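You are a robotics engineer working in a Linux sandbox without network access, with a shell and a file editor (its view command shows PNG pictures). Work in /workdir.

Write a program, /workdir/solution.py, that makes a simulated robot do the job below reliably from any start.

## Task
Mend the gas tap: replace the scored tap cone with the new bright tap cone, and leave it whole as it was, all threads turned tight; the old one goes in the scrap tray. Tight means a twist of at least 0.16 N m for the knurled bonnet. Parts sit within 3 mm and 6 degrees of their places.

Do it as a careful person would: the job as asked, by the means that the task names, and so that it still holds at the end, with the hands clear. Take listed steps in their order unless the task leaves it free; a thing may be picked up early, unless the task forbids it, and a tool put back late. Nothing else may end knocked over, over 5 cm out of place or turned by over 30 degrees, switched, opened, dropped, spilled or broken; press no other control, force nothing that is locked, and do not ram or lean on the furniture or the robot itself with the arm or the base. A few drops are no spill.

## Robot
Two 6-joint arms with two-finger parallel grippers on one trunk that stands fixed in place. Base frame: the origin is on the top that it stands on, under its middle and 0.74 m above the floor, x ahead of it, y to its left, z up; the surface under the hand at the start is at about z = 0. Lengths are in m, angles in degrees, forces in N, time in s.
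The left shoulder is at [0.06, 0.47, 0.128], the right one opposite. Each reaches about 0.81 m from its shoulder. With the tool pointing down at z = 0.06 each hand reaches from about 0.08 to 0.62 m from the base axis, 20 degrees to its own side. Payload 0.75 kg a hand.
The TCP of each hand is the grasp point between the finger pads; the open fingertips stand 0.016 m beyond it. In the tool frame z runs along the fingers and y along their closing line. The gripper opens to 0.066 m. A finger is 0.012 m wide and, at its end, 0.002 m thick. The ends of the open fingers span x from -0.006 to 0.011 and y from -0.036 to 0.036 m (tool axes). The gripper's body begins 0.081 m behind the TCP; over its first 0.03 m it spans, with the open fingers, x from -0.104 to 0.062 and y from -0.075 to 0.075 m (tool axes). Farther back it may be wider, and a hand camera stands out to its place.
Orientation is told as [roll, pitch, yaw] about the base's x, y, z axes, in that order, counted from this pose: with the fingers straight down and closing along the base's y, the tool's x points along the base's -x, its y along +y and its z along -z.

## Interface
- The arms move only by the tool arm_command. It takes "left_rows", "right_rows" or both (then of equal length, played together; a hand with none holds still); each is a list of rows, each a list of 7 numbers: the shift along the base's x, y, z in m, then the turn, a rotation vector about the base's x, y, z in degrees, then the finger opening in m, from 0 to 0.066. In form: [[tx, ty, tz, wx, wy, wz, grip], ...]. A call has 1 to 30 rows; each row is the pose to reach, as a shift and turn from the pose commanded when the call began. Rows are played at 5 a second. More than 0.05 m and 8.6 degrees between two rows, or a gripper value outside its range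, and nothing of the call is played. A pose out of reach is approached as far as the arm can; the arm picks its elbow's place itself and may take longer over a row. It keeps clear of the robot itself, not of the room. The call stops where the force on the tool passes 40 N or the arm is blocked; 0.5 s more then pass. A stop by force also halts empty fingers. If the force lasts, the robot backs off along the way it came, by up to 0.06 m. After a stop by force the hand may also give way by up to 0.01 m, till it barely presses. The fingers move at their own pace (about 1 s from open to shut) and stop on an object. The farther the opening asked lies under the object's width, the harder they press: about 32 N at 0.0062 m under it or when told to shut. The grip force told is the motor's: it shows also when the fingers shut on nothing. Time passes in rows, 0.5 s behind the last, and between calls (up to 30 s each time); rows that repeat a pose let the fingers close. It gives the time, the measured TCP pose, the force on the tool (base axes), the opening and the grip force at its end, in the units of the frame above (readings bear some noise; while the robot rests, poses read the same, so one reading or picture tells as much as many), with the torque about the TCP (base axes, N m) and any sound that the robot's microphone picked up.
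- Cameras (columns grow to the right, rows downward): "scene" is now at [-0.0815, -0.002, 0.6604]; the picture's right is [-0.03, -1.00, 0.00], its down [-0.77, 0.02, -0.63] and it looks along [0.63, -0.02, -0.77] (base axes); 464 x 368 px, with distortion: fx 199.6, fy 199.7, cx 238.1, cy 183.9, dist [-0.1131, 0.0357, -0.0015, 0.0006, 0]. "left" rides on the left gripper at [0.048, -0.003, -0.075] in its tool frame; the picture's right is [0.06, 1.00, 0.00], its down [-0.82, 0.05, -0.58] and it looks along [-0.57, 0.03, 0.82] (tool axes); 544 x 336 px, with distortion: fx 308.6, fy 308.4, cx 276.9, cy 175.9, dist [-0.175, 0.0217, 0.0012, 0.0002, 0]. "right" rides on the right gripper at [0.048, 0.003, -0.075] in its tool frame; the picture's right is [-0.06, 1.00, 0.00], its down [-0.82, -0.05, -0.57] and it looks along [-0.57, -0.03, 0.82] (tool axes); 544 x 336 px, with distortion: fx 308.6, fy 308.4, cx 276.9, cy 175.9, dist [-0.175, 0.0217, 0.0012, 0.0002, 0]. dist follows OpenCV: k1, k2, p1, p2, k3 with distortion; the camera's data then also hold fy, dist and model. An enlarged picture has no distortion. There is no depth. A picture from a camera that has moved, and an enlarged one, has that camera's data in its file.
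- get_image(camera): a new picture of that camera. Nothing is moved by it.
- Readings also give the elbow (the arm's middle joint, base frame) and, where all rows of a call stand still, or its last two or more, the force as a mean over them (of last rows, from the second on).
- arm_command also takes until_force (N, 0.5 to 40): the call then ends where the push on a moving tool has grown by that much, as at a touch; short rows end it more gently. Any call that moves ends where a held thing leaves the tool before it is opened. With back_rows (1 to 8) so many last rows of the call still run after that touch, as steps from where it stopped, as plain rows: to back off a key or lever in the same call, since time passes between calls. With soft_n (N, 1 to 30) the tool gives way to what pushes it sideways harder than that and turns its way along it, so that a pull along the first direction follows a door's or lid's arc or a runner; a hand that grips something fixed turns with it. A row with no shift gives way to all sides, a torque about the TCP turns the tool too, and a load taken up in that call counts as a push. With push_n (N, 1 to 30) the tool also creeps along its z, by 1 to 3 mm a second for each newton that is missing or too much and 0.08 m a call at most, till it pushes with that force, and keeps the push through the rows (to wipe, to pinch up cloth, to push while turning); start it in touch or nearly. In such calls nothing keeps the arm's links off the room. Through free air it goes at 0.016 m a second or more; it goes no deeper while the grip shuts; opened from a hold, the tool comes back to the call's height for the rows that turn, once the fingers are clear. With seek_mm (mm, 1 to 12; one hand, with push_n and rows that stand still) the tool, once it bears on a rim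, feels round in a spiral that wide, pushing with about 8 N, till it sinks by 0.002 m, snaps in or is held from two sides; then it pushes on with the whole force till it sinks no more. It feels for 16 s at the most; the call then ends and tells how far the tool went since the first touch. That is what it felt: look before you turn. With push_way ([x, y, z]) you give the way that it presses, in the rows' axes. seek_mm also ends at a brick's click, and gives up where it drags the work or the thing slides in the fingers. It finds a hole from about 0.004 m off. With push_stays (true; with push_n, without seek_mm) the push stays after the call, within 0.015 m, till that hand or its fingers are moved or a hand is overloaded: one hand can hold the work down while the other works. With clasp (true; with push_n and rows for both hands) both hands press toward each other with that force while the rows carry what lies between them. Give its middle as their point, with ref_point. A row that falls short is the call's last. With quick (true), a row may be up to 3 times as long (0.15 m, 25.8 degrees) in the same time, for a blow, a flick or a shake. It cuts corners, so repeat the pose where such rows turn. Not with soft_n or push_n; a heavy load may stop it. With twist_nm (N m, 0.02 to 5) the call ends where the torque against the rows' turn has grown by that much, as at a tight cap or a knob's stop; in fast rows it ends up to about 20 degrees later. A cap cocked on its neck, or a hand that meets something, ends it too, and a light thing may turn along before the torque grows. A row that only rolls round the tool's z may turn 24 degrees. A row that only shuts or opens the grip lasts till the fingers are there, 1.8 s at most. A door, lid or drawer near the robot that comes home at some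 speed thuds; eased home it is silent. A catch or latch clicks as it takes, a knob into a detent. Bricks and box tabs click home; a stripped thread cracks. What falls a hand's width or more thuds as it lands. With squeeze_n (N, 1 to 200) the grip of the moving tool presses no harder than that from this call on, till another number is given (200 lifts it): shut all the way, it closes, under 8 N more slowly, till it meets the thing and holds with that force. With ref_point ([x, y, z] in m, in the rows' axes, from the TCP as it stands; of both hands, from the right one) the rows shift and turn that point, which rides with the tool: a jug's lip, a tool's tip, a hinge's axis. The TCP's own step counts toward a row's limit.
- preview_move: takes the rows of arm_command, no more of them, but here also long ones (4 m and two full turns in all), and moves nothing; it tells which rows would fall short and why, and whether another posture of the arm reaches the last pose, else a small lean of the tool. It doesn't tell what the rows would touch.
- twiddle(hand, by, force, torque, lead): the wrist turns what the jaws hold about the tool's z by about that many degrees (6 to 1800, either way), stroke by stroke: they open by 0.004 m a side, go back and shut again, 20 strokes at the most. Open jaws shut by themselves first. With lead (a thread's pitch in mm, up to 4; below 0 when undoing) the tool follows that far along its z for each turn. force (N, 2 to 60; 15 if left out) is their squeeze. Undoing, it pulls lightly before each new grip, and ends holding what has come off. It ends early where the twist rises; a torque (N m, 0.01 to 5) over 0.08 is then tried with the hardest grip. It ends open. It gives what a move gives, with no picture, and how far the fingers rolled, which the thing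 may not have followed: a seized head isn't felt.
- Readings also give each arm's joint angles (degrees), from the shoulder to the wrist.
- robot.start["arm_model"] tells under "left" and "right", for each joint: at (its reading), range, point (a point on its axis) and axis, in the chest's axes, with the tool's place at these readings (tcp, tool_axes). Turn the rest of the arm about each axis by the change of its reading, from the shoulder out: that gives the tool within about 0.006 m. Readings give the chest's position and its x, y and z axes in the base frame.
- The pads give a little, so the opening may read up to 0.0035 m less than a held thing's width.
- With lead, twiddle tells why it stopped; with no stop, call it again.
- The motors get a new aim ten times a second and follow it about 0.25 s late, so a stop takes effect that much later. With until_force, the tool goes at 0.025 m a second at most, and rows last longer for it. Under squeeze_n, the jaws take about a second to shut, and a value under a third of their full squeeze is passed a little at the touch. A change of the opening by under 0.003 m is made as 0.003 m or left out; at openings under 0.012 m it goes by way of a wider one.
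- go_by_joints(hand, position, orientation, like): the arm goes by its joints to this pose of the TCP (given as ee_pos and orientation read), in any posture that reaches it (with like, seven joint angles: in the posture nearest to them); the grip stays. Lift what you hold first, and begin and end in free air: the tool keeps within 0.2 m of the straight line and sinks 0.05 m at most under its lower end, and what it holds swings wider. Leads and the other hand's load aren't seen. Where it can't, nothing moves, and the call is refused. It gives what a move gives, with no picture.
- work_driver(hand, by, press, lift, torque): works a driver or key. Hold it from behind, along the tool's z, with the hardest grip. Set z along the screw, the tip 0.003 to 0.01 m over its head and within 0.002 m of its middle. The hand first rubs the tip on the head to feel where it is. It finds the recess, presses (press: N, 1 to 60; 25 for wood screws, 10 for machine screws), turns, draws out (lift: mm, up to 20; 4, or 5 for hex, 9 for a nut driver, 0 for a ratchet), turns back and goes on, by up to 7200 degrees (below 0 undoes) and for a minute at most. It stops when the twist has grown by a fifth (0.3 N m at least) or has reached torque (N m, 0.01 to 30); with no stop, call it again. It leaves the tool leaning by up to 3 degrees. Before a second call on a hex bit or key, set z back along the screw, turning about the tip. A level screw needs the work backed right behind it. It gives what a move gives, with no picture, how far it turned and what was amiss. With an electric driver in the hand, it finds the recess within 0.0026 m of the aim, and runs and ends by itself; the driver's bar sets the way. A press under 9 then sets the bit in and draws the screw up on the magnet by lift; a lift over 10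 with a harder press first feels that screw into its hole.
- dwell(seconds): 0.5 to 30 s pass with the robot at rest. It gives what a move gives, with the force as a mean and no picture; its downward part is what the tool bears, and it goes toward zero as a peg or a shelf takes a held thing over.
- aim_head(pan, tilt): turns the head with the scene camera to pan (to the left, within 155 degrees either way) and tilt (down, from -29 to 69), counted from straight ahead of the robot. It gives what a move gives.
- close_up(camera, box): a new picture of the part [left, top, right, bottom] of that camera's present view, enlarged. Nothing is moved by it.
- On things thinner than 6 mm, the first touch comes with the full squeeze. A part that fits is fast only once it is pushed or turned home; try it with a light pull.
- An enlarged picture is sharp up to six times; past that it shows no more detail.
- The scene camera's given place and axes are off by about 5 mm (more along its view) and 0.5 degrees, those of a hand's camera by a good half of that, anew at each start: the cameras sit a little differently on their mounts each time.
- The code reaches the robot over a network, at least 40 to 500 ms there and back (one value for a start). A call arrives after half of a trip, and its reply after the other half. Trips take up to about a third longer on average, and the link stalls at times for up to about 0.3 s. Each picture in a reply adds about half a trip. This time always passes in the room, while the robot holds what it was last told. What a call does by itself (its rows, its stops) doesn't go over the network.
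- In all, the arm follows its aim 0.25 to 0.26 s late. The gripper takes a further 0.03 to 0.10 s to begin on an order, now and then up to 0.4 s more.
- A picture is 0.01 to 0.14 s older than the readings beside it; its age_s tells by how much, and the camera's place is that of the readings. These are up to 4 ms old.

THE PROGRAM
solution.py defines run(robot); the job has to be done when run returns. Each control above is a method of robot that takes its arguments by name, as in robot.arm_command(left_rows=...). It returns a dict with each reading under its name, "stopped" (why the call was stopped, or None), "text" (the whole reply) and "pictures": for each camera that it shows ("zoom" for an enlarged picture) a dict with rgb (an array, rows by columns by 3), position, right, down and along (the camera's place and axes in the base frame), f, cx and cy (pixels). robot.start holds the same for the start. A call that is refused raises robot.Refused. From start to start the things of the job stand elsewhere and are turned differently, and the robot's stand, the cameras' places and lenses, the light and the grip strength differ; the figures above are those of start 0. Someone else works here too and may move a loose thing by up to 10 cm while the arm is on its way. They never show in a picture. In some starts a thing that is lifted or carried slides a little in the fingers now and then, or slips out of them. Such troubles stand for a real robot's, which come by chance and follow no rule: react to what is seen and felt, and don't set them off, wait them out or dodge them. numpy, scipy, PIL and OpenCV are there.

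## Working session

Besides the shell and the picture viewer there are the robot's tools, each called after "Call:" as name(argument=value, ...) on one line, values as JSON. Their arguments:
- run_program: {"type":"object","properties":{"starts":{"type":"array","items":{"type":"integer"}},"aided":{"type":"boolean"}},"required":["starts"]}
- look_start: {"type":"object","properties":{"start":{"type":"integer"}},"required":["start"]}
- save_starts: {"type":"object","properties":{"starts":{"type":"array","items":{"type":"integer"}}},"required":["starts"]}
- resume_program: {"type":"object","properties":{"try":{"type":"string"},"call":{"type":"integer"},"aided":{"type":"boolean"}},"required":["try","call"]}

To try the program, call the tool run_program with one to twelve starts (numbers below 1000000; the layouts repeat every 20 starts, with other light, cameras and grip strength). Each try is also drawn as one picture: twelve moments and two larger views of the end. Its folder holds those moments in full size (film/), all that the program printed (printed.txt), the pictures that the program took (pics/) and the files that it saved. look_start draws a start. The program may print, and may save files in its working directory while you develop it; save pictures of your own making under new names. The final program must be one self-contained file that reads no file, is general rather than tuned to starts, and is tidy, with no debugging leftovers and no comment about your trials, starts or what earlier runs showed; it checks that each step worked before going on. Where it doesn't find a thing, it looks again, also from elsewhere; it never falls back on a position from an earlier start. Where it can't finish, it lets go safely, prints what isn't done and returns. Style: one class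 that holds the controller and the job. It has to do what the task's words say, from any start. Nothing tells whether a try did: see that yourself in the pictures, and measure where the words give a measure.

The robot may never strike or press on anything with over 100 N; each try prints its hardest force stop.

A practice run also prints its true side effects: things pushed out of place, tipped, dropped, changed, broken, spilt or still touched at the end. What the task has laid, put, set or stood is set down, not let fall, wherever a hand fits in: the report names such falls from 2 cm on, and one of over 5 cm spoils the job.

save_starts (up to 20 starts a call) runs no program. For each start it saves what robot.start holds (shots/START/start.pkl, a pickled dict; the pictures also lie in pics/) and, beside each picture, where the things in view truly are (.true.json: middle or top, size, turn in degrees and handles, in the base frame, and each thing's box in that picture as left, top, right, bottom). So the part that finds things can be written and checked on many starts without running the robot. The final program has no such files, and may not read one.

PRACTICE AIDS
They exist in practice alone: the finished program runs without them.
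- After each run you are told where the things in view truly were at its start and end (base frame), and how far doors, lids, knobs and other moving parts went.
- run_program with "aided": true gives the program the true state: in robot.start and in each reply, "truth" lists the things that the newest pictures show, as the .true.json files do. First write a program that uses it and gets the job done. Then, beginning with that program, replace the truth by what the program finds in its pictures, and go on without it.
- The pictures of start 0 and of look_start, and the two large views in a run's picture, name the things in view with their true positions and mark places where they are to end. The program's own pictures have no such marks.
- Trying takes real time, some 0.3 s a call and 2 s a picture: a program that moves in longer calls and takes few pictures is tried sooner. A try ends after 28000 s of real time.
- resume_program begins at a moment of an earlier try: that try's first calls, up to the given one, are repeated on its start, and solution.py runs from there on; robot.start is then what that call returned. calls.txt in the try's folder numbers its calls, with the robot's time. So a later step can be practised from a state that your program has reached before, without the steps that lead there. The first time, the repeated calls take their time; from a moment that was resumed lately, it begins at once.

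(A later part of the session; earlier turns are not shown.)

View /tmp/m.png

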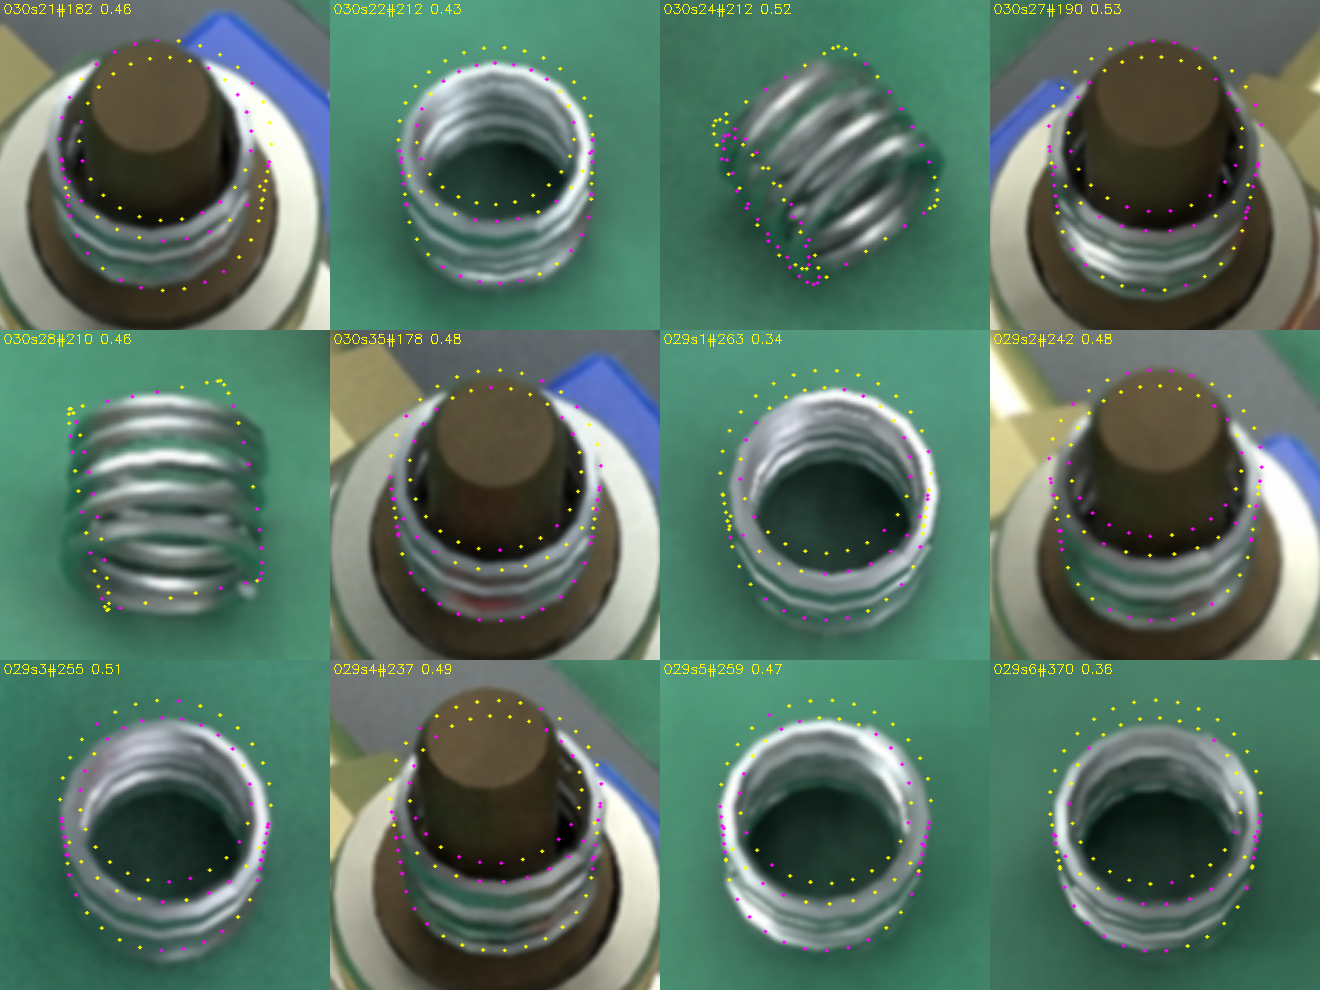

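```bash
cd /workdir && ls -la . src dev old old/v2 && wc -l src/* old/v2/* && cat mk.sh
```

```text
.:
total 120
drwxr-xr-x 10 agent agent  4096 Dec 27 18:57 .
drwxr-xr-x 22 root  root   4096 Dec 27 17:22 ..
drwxr-xr-x  2 agent agent  4096 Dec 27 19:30 __pycache__
drwxr-xr-x  2 agent agent  4096 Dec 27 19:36 dev
-rwxr-xr-x  1 agent agent   110 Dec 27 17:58 last.sh
-rwxr-xr-x  1 agent agent   103 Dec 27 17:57 mk.sh
-rw-r--r--  1 agent agent   696 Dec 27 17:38 mont.py
drwxr-xr-x  4 agent agent  4096 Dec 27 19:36 old
drwxr-xr-x  2 agent agent  4096 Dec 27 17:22 pics
drwxr-xr-x 69 agent agent  4096 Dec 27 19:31 runs
drwxr-xr-x 22 agent agent  4096 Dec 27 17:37 shots
-rw-r--r--  1 agent agent 65014 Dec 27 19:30 solution.py
drwxr-xr-x  2 agent agent  4096 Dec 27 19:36 src
drwxr-xr-x  3 agent agent  4096 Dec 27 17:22 start0
-rw-r--r--  1 agent agent   467 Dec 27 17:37 tab.py

dev:
total 8952
drwxr-xr-x  2 agent agent    4096 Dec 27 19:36 .
drwxr-xr-x 10 agent agent    4096 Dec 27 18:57 ..
-rw-r--r--  1 agent agent    3186 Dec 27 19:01 L.py
-rw-r--r--  1 agent agent    1327 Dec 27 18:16 aims.py
-rw-r--r--  1 agent agent  249454 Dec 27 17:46 cal.pkl
-rw-r--r--  1 agent agent     978 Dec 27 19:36 data.py
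-rw-r--r--  1 agent agent    1146 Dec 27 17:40 e1.py
-rw-r--r--  1 agent agent    1398 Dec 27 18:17 e10.py
-rw-r--r--  1 agent agent    1016 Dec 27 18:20 e11.py
-rw-r--r--  1 agent agent    1136 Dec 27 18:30 e12.py
-rw-r--r--  1 agent agent    2291 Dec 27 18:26 e13.py
-rw-r--r--  1 agent agent    1577 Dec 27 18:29 e13b.py
-rw-r--r--  1 agent agent    2684 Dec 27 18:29 e14.py
-rw-r--r--  1 agent agent     778 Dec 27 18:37 e15.py
-rw-r--r--  1 agent agent    1089 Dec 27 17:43 e2.py
-rw-r--r--  1 agent agent    1105 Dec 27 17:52 e3.py
-rw-r--r--  1 agent agent     752 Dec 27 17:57 e4.py
-rw-r--r--  1 agent agent    1474 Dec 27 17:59 e5.py
-rw-r--r--  1 agent agent    2006 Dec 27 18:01 e6.py
-rw-r--r--  1 agent agent    1465 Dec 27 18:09 e7.py
-rw-r--r--  1 agent agent     880 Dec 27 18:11 e8.py
-rw-r--r--  1 agent agent    1533 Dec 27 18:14 e9.py
-rw-r--r--  1 agent agent    1995 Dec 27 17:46 errfit.py
-rw-r--r--  1 agent agent    2798 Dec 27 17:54 fing.py
-rw-r--r--  1 agent agent    7609 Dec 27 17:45 fit0.py
-rw-r--r--  1 agent agent    1074 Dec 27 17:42 geo.py
-rw-r--r--  1 agent agent     110 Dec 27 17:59 idplot.py
-rw-r--r--  1 agent agent     934 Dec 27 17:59 idtab.py
-rw-r--r--  1 agent agent     968 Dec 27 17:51 kin.py
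-rw-r--r--  1 agent agent     502 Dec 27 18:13 lay.py
-rw-r--r--  1 agent agent    2464 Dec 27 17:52 lib0.py
-rw-r--r--  1 agent agent    2422 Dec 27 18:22 lib1.py
-rw-r--r--  1 agent agent     872 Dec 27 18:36 plot15.py
-rw-r--r--  1 agent agent    1042 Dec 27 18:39 prof.py
-rw-r--r--  1 agent agent    6841 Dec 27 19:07 rec.py
-rw-r--r--  1 agent agent    1659 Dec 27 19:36 refine.py
-rw-r--r--  1 agent agent     496 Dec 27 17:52 showid.py
-rw-r--r--  1 agent agent     328 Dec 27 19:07 state.py
-rw-r--r--  1 agent agent     636 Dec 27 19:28 tab.py
-rw-r--r--  1 agent agent 8731330 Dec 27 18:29 views020.pkl
-rw-r--r--  1 agent agent     855 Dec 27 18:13 vv.py
-rw-r--r--  1 agent agent     146 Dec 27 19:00 x1.py
-rw-r--r--  1 agent agent     195 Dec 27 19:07 x2.py
-rw-r--r--  1 agent agent    1164 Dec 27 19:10 x3.py
-rw-r--r--  1 agent agent    1708 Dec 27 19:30 x4.py

old:
total 20
drwxr-xr-x  4 agent agent 4096 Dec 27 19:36 .
drwxr-xr-x 10 agent agent 4096 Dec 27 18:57 ..
-rw-r--r--  1 agent agent 2787 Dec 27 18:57 rec_v1.py
drwxr-xr-x  2 agent agent 4096 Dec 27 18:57 src_v1
drwxr-xr-x  2 agent agent 4096 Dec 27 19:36 v2

old/v2:
total 88
drwxr-xr-x 2 agent agent  4096 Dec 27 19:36 .
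drwxr-xr-x 4 agent agent  4096 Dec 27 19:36 ..
-rw-r--r-- 1 agent agent  3642 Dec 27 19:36 00_head.py
-rw-r--r-- 1 agent agent 17345 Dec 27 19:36 10_geom.py
-rw-r--r-- 1 agent agent 12525 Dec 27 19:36 20_arm.py
-rw-r--r-- 1 agent agent 10538 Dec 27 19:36 30_sight.py
-rw-r--r-- 1 agent agent 12415 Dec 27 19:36 40_job.py
-rw-r--r-- 1 agent agent  3186 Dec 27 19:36 L.py
-rw-r--r-- 1 agent agent  6841 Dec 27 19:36 rec.py

src:
total 80
drwxr-xr-x  2 agent agent  4096 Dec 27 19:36 .
drwxr-xr-x 10 agent agent  4096 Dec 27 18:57 ..
-rw-r--r--  1 agent agent  3868 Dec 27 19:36 00_head.py
-rw-r--r--  1 agent agent 13330 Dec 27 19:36 10_geom.py
-rw-r--r--  1 agent agent  5071 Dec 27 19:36 15_part.py
-rw-r--r--  1 agent agent 12525 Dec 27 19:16 20_arm.py
-rw-r--r--  1 agent agent 10538 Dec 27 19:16 30_sight.py
-rw-r--r--  1 agent agent 12415 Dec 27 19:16 40_job.py
    82 src/00_head.py
   302 src/10_geom.py
   100 src/15_part.py
   246 src/20_arm.py
   202 src/30_sight.py
   274 src/40_job.py
    80 old/v2/00_head.py
   363 old/v2/10_geom.py
   246 old/v2/20_arm.py
   202 old/v2/30_sight.py
   274 old/v2/40_job.py
    52 old/v2/L.py
   102 old/v2/rec.py
  2525 total
#!/bin/bash
cd /workdir; cat src/*.py dev/rec.py "$@" > solution.py; python3 -m py_compile solution.py
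```

```bash
cd /workdir && cat src/00_head.py src/10_geom.py src/15_part.py
```

```text
"""Mend a gas tap: strip it, change the cone and build it up again."""
import math
from types import SimpleNamespace

import cv2
import numpy as np
from scipy.spatial.transform import Rotation

MM = 1e-3
DEGREE = math.pi / 180
UP = np.array([0.0, 0.0, 1.0])
FLAT = np.array([1.0, 1.0, 0.0])

# ---- the robot

TOOL_DOWN = np.diag([-1.0, 1.0, -1.0])
JOINTS = [0, 1, 3, 4, 5, 6]
OPEN = 0.066
PINCH = np.array([2.0, 0.0, 8.0]) * MM  # where a part lies on the pads, in the tool frame
LEANS = np.array([0, 12, 18, 24, 30, 36]) * DEGREE
STRAIGHTEST_ELBOW = 17 * DEGREE

# How far each joint rests from its aim: its sag under weight, and its play through friction.
JOINT_LAG = np.radians([(0, 0.04), (-1.1, 1.1), (-0.25, 0.3), (0, 0), (0, 0.03), (0, 0)])
JOINT_LAG_SPREAD = np.radians([(0.15, 0.01), (0.5, 0.25), (0.4, 0.03), (0.15, 0), (0.3, 0), (0.15, 0)])
# The least step that is asked of each joint, onward and against its last way.
JOINT_GRAIN = np.radians([0.03, 0.05, 0.05, 0.05, 0.06, 0.2])
JOINT_GRAIN_BACK = np.radians([0.03, 0.15, 0.15, 0.05, 0.06, 0.2])

# Spread of an arm's unknown errors: joint zeros, camera shift, camera turn, place of its foot.
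ARM_SPREAD = np.r_[np.radians([1.5, 1.0, 1.0, 3.0, 3.0, 3.0]), [3 * MM, 2.5 * MM, 4 * MM],
                   np.radians([0.3] * 3), [8 * MM] * 2]
# What these leave unexplained in a single view: shift and turn of the tool.
VIEW_SPREAD = np.r_[[0.3 * MM] * 3, np.radians([0.05] * 3)]

# ---- colours

# Colour mixes that grow outward across an edge; ANY takes a change of any kind.
ANY = (0.0, 0.0, 0.0)
BRIGHTER = (0.5, 0.5, 0.5)
GREENER = (-1.0, 2.0, -1.0)
LESS_RED = (-1.0, 1.0, 0.0)

# Ranges of red against green, of blue against green, and of brightness against the mat's.
TINTS = dict(
    mat=((-0.7, -0.14), (-0.4, 0.01), (0.2, 3)),
    red=((0.16, 1), (-0.4, 0.5), (0.15, 9)),
    blue=((-0.8, 0.05), (0.13, 1), (0.15, 9)),
    slate=((-0.14, 0.1), (-0.1, 0.13), (0.15, 1.2)),
    paper=((-0.08, 0.08), (-0.1, 0.08), (0.8, 9)),
    steel=((-0.15, 0.08), (-0.1, 0.13), (0.4, 9)),
    brass=((-0.12, 0.25), (-0.7, 0.0), (0.9, 9)),
    brown=((-0.08, 0.3), (-0.5, -0.05), (0.2, 1.2)))

# ---- the things

TABLE = np.array([0.33, 0.0, 0.0])  # the middle of what the arms reach
PLATE = np.array([50.0, 75.0, 8.0]) * MM  # half length, half width, thickness
NECK_TOP = 0.067
TRAY = np.array([80.0, 65.0, 35.0]) * MM  # half length, half width, height
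TRAY_FLOOR = 0.006
LEAFLET_SLOPE = 25 * DEGREE
THREAD_LENGTH = 4.5 * MM
STROKE = 160 * DEGREE  # the wrist rolls this far either way
TIGHT = 0.33  # N m

# The round parts, in mm from their foot: profile and sharp rims as (radius, height), the bores in
# foot and top, the height at which the pads take them, that of their foot on the tap, and the slants
# in degrees at which they can rest on a table.
CONE = dict(profile=[(7.5, 0), (10.7, 26), (5.4, 26), (5.4, 46.5), (4.4, 48)], rims=[(7.5, 0), (10.7, 26), (4.4, 48)],
            bores=(0, 0), pinch=41, seat=44, rests=(0, 84))
PARTS = {
    "knob": dict(profile=[(18, 0), (18, 19), (15, 22)], rims=[(18, 0), (18, 19), (15, 22)],
                 bores=(5.3, 0), pinch=13, seat=116, rests=(0, 87, 180), tint="red", shiny=False),
    "bonnet": dict(profile=[(20, 0), (20, 39)], rims=[(20, 0), (20, 39)],
                   bores=(16.8, 4.7), pinch=20, seat=60, rests=(0, 90, 180), tint="steel", shiny=True),
    "spindle": dict(profile=[(11, 0), (11, 12), (4, 12), (4, 44), (3.2, 46)], rims=[(11, 0), (11, 12), (3.2, 46)],
                    bores=(7, 0), pinch=29, seat=83, rests=(0, 102), tint="brass", shiny=True),
    "spring": dict(profile=[(8.6, 0), (8.6, 13)], rims=[(8.6, 0), (8.6, 13)],
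                   bores=(7, 7), pinch=11, seat=70, rests=(0, 90), tint="steel", shiny=False),
    "old cone": dict(CONE, tint="brown", shiny=False),
    "new cone": dict(CONE, tint="brass", shiny=True)}


# -------------------------------------------------------------------- geometry

def turn(vector):
    """Rotation matrix of a rotation vector in radians."""
    return cv2.Rodrigues(np.asarray(vector, float))[0]


def turn_vector(matrix):
    return Rotation.from_matrix(matrix).as_rotvec()


def unit(vector):
    vector = np.asarray(vector, float)
    return vector / np.maximum(np.linalg.norm(vector, axis=-1, keepdims=True), 1e-12)


def apart(first, second):
    """Distance over the table."""
    return np.linalg.norm((np.asarray(first) - second)[..., :2], axis=-1)


def grid(*spans, step):
    axes = [np.arange(-round(span / step), round(span / step) + 1) * step for span in spans]
    return np.stack(np.meshgrid(*axes, indexing="ij"), -1).reshape(-1, len(spans))


def circle(count):
    angles = np.arange(count) * 2 * math.pi / count
    return np.c_[np.cos(angles), np.sin(angles), np.zeros(count)]


def frame_of(half, count):
    """Points along the outline of a level rectangle with these half sides."""
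    outward = circle(count)
    return outward / np.abs(outward).max(1, keepdims=True) * np.r_[half[:2], 0]


def within(frame, pose):
    """A pose (origin, axes) as it is seen from another."""
    return frame[1].T @ (pose[0] - frame[0]), frame[1].T @ pose[1]


def composed(frame, pose):
    return frame[0] + frame[1] @ pose[0], frame[1] @ pose[1]


def stance(yaw, slant):
    """Axes whose z is slanted from upright toward this yaw."""
    return turn(UP * yaw) @ turn([0.0, slant, 0.0])


def slant_of(axes):
    return math.acos(np.clip(axes[2, 2], -1, 1))


def yaw_of(vector):
    return math.atan2(vector[1], vector[0])


def wrapped(angle, period=2 * math.pi):
    return (angle + period / 2) % period - period / 2


def tool_axes(yaw, lean=0.0):
    """Fingers down, the camera looking along yaw, the fingertips leaning that way."""
    return stance(yaw, -lean) @ TOOL_DOWN


def hand_points(gap):
    """Points on the hull of the gripper, in the tool frame."""
    corners = MM * np.array([(-4, 2, 16), (11, 2, 16), (-19, 0, -32), (22, 0, -32), (0, 30, -25), (0, 46, -45)])
    finger = np.concatenate([corners, (corners[2:] + corners[0]) / 2]) + (0, gap / 2, 0)
    body = grid(0.08, 0.08, 0, step=0.02) * (1.04, 0.94, 0) + (-0.021, 0, -0.081)
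    camera = np.array([(0.07, side, -0.062) for side in (-0.02, 0.02)])
    return np.concatenate([finger, finger * (1, -1, 1), body, body - 0.04 * UP, camera])


def box_distance(points, centre, axes, half):
    beyond = np.abs((points - centre) @ axes) - half
    return np.linalg.norm(np.maximum(beyond, 0), axis=-1) + np.minimum(beyond.max(-1), 0)


def behind_box(eye, points, low, high):
    way = points - eye
    way = np.where(np.abs(way) < 1e-9, 1e-9, way)
    a, b = (np.asarray(low) - eye) / way, (np.asarray(high) - eye) / way
    enter, leave = np.minimum(a, b).max(1), np.maximum(a, b).min(1)
    return (enter < leave) & (enter < 0.995) & (leave > 0)


# -------------------------------------------------------------------- pictures

def make_view(picture):
    left, _, right = np.linalg.svd(np.column_stack([picture[k] for k in ("right", "down", "along")]))
    image = cv2.GaussianBlur(np.asarray(picture["rgb"], np.float32), (0, 0), 0.8)
    return SimpleNamespace(
        pose=(np.array(picture["position"], float), left @ right),
        focal=np.array([picture["f"], picture.get("fy", picture["f"])], float),
        centre=np.array([picture["cx"], picture["cy"]], float),
        dist=np.array(picture.get("dist", np.zeros(5)), float),
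        image=image, size=np.array(image.shape[1::-1]), clear=np.ones(image.shape[:2], np.float32), tints={})


def project(view, points, pose=None):
    origin, axes = pose or view.pose
    local = (np.asarray(points) - origin) @ axes
    depth = np.maximum(local[..., 2], 1e-3)
    x, y = local[..., 0] / depth, local[..., 1] / depth
    k1, k2, p1, p2, k3 = view.dist
    r2 = np.minimum(x * x + y * y, 2.5)
    gain = 1 + r2 * (k1 + r2 * (k2 + r2 * k3))
    bent = np.stack([x * gain + 2 * p1 * x * y + p2 * (r2 + 2 * x * x),
                     y * gain + p1 * (r2 + 2 * y * y) + 2 * p2 * x * y], -1)
    return view.centre + view.focal * bent


def box_around(view, points, pose):
    """The part of the picture that holds these points, for an enlargement."""
    pixels = project(view, points, pose)
    low = np.clip(pixels.min(0), 0, view.size - 60)
    high = np.clip(pixels.max(0), low + 60, view.size)
    return [int(value) for value in (*low, *high)]


def sample(image, pixels):
    flat = np.float32(pixels).reshape(-1, 2).clip(-9, 9999)
    rows = np.resize(flat, (len(flat) // 1000 + 1, 1000, 2))
    values = cv2.remap(image, rows, None, cv2.INTER_LINEAR, borderMode=cv2.BORDER_CONSTANT)
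    return values.reshape((-1,) + image.shape[2:])[:len(flat)].reshape(pixels.shape[:-1] + image.shape[2:])


def shows(view, pixels):
    """Whether these pixels lie in the picture and are not covered by the fingers."""
    return (sample(view.clear, pixels) > 0.5) & ((pixels >= 3) & (pixels <= view.size - 4)).all(-1)


def cover_fingers(view, gap):
    corners = MM * np.array([(10, -1.5, 17), (-3, -1.5, 17), (10, 3.5, 17), (-19, 2, -32), (24, 2, -40),
                             (22, 20, -30), (-19, 30, -32), (22, 45, -45)]) + (0, gap / 2, 0)
    for side in (-1, 1):
        hull = cv2.convexHull(np.int32(project(view, corners * (1, side, 1), view.in_tool)))
        cv2.fillConvexPoly(view.clear, hull, 0)


def tinted(view, tint):
    """The mask of the uncovered pixels that have this tint."""
    if tint not in view.tints:
        red, green, blue = np.moveaxis(view.image, 2, 0) + 3
        light = (red + green + blue) / 3
        mat = green > 1.35 * red
        light /= np.median(light[mat]) if mat.mean() > 0.02 else 115
        mask = view.clear.copy()
        for value, (low, high) in zip(((red - green) / (red + green), (blue - green) / (blue + green), light), TINTS[tint]):
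            mask *= (value >= low) & (value <= high)
        view.tints[tint] = mask
    return view.tints[tint]


def share_of(view, tint, points):
    """The share of the points [..., n, 3] in sight that have this tint."""
    pixels = project(view, points)
    seen = sample(view.clear, pixels).sum(-1)
    return sample(tinted(view, tint), pixels).sum(-1) / np.maximum(seen, 0.5 * points.shape[-2])


def match(view, marks, places, yaws=(0.0,)):
    """The best (score, place, yaw) for a pattern of (tint, points) marks."""
    best = 0.0, places[0], yaws[0]
    for yaw in yaws:
        scores = np.prod([share_of(view, tint, places[:, None] + points @ turn(UP * yaw).T) for tint, points in marks], 0)
        if scores.max() > best[0]:
            best = scores.max(), places[scores >= 0.995 * scores.max()].mean(0), yaw
    return best


# -------------------------------------------------------------------- edges
# An edge model is an array [n, 4, 3]: point, tangent, outward direction and colour mix.

def edge_points(points, tangents, outward, colour):
    return np.stack(np.broadcast_arrays(points, tangents, np.asarray(outward, float), np.asarray(colour, float)), 1)


def edge_line(start, end, outward, colour, count):
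    start, end = np.asarray(start, float), np.asarray(end, float)
    share = (np.arange(count)[:, None] + 0.5) / count
    return edge_points(start + share * (end - start), unit(end - start), outward, colour)


def edge_circle(centre, radius, colour, count):
    outward = circle(count)
    return edge_points(np.asarray(centre) + radius * outward, np.cross(UP, outward), outward, colour)


def edge_normals(view, edges, pose):
    pixels = project(view, edges[:, 0], pose)
    along = unit(project(view, edges[:, 0] + 1e-4 * edges[:, 1], pose) - pixels)
    normals = np.c_[-along[:, 1], along[:, 0]]
    outward = project(view, edges[:, 0] + 1e-4 * edges[:, 2], pose) - pixels
    return pixels, normals * np.where((outward * normals).sum(1) < 0, -1, 1)[:, None]


def edge_strength(step, colours):
    """How well colour steps [..., n, 3] agree with the colour mixes [n, 3] of their edges."""
    return np.where(colours.any(-1), (step * colours).sum(-1), np.linalg.norm(step, axis=-1))


def find_edges(view, pixels, normals, colours, reach):
    """Offsets along the normals to the best edge within reach, and whether there is one."""
    offsets = np.arange(-reach - 1.5, reach + 1.6, 0.5)
    profile = sample(view.image, np.clip(pixels + offsets[:, None, None] * normals, 0, view.size - 1))
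    strength = edge_strength(profile[2:] - profile[:-2], colours)
    offsets, middle = offsets[2:-2], strength[1:-1]
    peaks = np.where((middle >= strength[:-2]) & (middle >= strength[2:]), np.maximum(middle, 0), 0)
    best = np.argmax(np.sqrt(peaks) * np.exp(-0.5 * (offsets / reach) ** 2)[:, None], 0)
    column = np.arange(len(pixels))
    before, peak, after = (strength[best + k, column] for k in range(3))
    fine = 0.25 * (before - after) / np.minimum(before - 2 * peak + after, -1e-6)
    return offsets[best] + np.clip(fine, -0.5, 0.5), peaks[best, column] > 2.5


def align(view, edges_at, pose_at, start, information, reaches):
    """Fit a model's edges to a picture.

    For a parameter vector, pose_at gives the camera's pose in the model's frame; edges_at gives
    the edges that show from an eye in that frame. start and information are the prior.
    """
    state = np.array(start, float)
    for reach in reaches:
        pose = pose_at(state)
        edges = edges_at(pose[0])
        edges = edges[shows(view, project(view, edges[:, 0], pose))]
        if len(edges) < 8:
            return SimpleNamespace(state=state, information=information, support=0.0, count=0)
        pixels, normals = edge_normals(view, edges, pose)
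        offsets, found = find_edges(view, pixels, normals, edges[:, 3], reach)
        slopes = np.column_stack([((project(view, edges[:, 0], pose_at(state + step)) - pixels) * normals).sum(1)
                                  for step in 1e-5 * np.eye(len(state))]) / 1e-5
        change = np.zeros(len(state))
        for width in (reach, reach / 2, reach / 3, reach / 4, reach / 4):
            misses = offsets - slopes @ change
            weights = found / (1 + (misses / width) ** 2) ** 2 / max(1.0, reach / 2) ** 2
            total = information + slopes.T @ (weights[:, None] * slopes)
            change = np.linalg.solve(total, slopes.T @ (weights * offsets) + information @ (start - state))
        state = state + change
    good = found & (np.abs(offsets - slopes @ change) < 1.0)
    return SimpleNamespace(state=state, information=total, support=good.mean(), count=int(good.sum()),
                           pose=pose_at(state), edges=edges, good=good)


def edge_scores(view, edges, pose, shifts, width):
    """For each shift of the model, how much of it lies on edges."""
    _, normals = edge_normals(view, edges, pose)
    pixels = project(view, edges[None, :, 0] + shifts[:, None], pose)
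    step = sample(view.image, pixels + width * normals) - sample(view.image, pixels - width * normals)
    return (np.tanh(edge_strength(step, edges[:, 3]) / 40) * shows(view, pixels)).mean(1)


# -------------------------------------------------------------------- models of the things

def finger_edges():
    """Outline of the open fingers in the tool frame."""
    edges = []
    for side in (-1, 1):
        mirror = MM * np.array([1, side, 1])
        edges += [edge_line(mirror * (7.0, 32.6, 16), mirror * (0.1, 32.6, 16), UP, BRIGHTER, 8),
                  edge_line(mirror * (-1.35, 32.6, 16), mirror * (-16.8, 36.5, -31.6), (-1, 0, 0), BRIGHTER, 14),
                  edge_line(mirror * (8.43, 34.6, 16), mirror * (14.76, 46.0, -13.4), (1, 0, 1), BRIGHTER, 14)]
    return np.concatenate(edges)


def plate_edges(eye, stack_top):
    """The edges of the tap's plate that show from this place, in the tap's frame."""
    edges = []
    for outward in circle(4):
        middle, side = outward * PLATE, np.cross(UP, outward) * PLATE
        middle[2] = 0.0 if (eye - middle) @ outward > 0 else PLATE[2]
        edges.append(edge_line(middle - side, middle + side, outward, GREENER, round(np.linalg.norm(side) / (2 * MM))))
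    for x, y in ((1, 1), (1, -1), (-1, 1), (-1, -1)):
        edges.append(edge_circle((41 * MM * x, 66 * MM * y, PLATE[2] + 0.8 * MM), 4.5 * MM, BRIGHTER, 10))
    edges = np.concatenate(edges)
    bodies = (((-0.022, -0.022, 0.03), (0.022, 0.022, stack_top + 0.003)),
              ((-0.05, -0.03, 0.009), (0.05, 0.03, 0.042)), ((-0.015, -0.064, 0.009), (0.015, 0.064, 0.042)))
    return edges[~np.any([behind_box(eye, edges[:, 0], *body) for body in bodies], 0)]


def plate_marks():
    """The tap's grey plate on the mat, with the blue jaws of its clamp."""
    jaws = np.concatenate([grid(0, 0.02, 0, step=0.005) + (0.03 * side, 0, 0.028) for side in (-1, 1)])
    return [("slate", frame_of(PLATE - 0.005, 40) + PLATE * UP), ("mat", frame_of(PLATE + 0.008, 40)), ("blue", jaws)]


def tray_marks():
    rim = frame_of(TRAY - 0.005, 32)
    return [("red", np.concatenate([rim, rim + TRAY * UP])), ("mat", frame_of(TRAY + 0.022, 32) + TRAY * UP / 2)]


def leaflet_marks():
    """The leaflet's foot, running along y."""
    line = grid(0, 0.2, 0, step=0.02)
    return [("paper", line + (0.015, 0, 0)), ("mat", line - (0.015, 0, 0))]


# -------------------------------------------------------------------- the round parts
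# A part's frame has its origin in the part's middle and its z along the axis, toward the top.

def make_part(name, profile, rims, bores, pinch, seat, rests, tint, shiny):
    half = profile[-1][1] / 2 * MM
    profile, pinch = np.array(profile) * MM - (0, half), pinch * MM - half
    return SimpleNamespace(
        name=name, profile=profile, rims=np.array(rims) * MM - (0, half), bores=np.array(bores) * MM, half=half,
        radius=profile[:, 0].max(), pinch=pinch, width=2 * np.interp(pinch, profile[:, 1], profile[:, 0]),
        seat=seat * MM + half, rests=np.radians(rests), tint=tint, shiny=shiny,
        at="table" if name == "new cone" else "tap", place=None, axes=np.eye(3))


def rest_height(part, axes):
    """How far the part's middle lies above its lowest point."""
    slant = slant_of(axes)
    return (part.profile @ (math.sin(slant), -math.cos(slant))).max()


def behind_part(part, eye, points):
    """Whether the part hides these points from the eye, all in the part's frame."""
    steps = points[:, None] + unit(eye - points)[:, None] * np.arange(1, 60, 1.5)[:, None] * MM
    heights = part.profile[:, 1] + 1e-7 * np.arange(len(part.profile))
    radius = np.interp(steps[..., 2], heights, part.profile[:, 0], left=0, right=0)
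    return (np.hypot(steps[..., 0], steps[..., 1]) < radius - 0.15 * MM).any(1)


def beside(part, eye, edges, distance):
    """Points this far outside of the edges as the eye sees them, and whether they are clear of the part."""
    sight = unit(eye - edges[:, 0])
    across = unit(np.cross(sight, edges[:, 1]))
    points = edges[:, 0] + distance * across * np.sign((across * edges[:, 2]).sum(1))[:, None]
    return points, ~behind_part(part, eye, points - 0.03 * unit(eye - points))


def rim_edge(radius, height):
    edges = edge_circle((0, 0, height), radius, ANY, 12 + round(radius / (0.5 * MM)))
    edges[:, 2, 2] = np.sign(height + 5 * MM)
    return edges


def bore_edge(part, eye):
    """The bore in the end that faces the eye."""
    end = int(eye[2] > 0)
    shown = part.bores[end] > 0 and abs(eye[2]) - part.half > 0.2 * np.linalg.norm(eye)
    return rim_edge(part.bores[end], math.copysign(part.half, eye[2]))[:None if shown else 0]


def part_edges(part, eye):
    """The rims and the outline of a part that show from this place, in the part's frame."""
    edges = [rim_edge(*rim) for rim in part.rims]
    toward = unit(eye * FLAT)
    for (low_radius, low), (high_radius, high) in zip(part.profile, part.profile[1:]):
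        if high - low < 5 * MM:
            continue
        slope = (high_radius - low_radius) / (high - low)
        cosine = (low_radius + slope * (eye[2] - low)) / max(np.linalg.norm(eye[:2]), 1e-6)
        if abs(cosine) < 0.95:
            for side in (-1, 1):
                outward = cosine * toward + side * math.sqrt(1 - cosine ** 2) * np.cross(UP, toward)
                edges.append(edge_line(low_radius * outward + low * UP, high_radius * outward + high * UP,
                                       outward, ANY, round((high - low) / (2 * MM))))
    edges = np.concatenate(edges)
    edges = edges[~behind_part(part, eye, edges[:, 0])]
    if part.tint == "red":
        edges = edges[beside(part, eye, edges, 0.5 * MM)[1]]
        edges[:, 3] = LESS_RED
    return np.concatenate([edges, bore_edge(part, eye)])


def part_marks(part, axes, eye):
    """A part's own colour and the mat around it, for an eye at this offset from its middle."""
    eye, outward = axes.T @ eye, circle(12)
    corners = np.concatenate([[(part.bores[0], -part.half)], part.profile, [(part.bores[1], part.half)]])
    points, normals = [], []
    for start, end in zip(corners, corners[1:]):
        count, way = math.ceil(np.linalg.norm(end - start) / (4 * MM)), unit(end - start)
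        for radius, height in start + (np.arange(count)[:, None] + 0.5) / count * (end - start):
            points.append(radius * outward + height * UP)
            normals.append(way[1] * outward - way[0] * UP)
    points, normals = np.concatenate(points), np.concatenate(normals)
    sight = unit(eye - points)
    facing = (sight * normals).sum(1)
    mirrors_mat = (2 * facing[:, None] * normals - sight) @ axes[2] < 0.2
    points = points[(facing > 0.3) & ~behind_part(part, eye, points) & ~(part.shiny & mirrors_mat)]
    around, clear = beside(part, eye, part_edges(part, eye)[::2], 3 * MM)
    return [(part.tint, points @ axes.T), ("mat", around[clear] @ axes.T)]


def fit_part(view, part, pose, spread, camera=None, reaches=(10, 6, 4, 3, 2)):
    """Refine a part's pose by its edges; spread tells how free it is to shift and turn along each axis."""
    def moved(state):
        return pose[0] + state[:3], turn(state[3:]) @ pose[1]

    fit = align(view, lambda eye: part_edges(part, eye), lambda state: within(moved(state), camera or view.pose),
                np.zeros(6), np.diag(np.maximum(spread, 1e-5) ** -2.0), reaches)
    fit.place, fit.axes = moved(fit.state)
    return fit
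```

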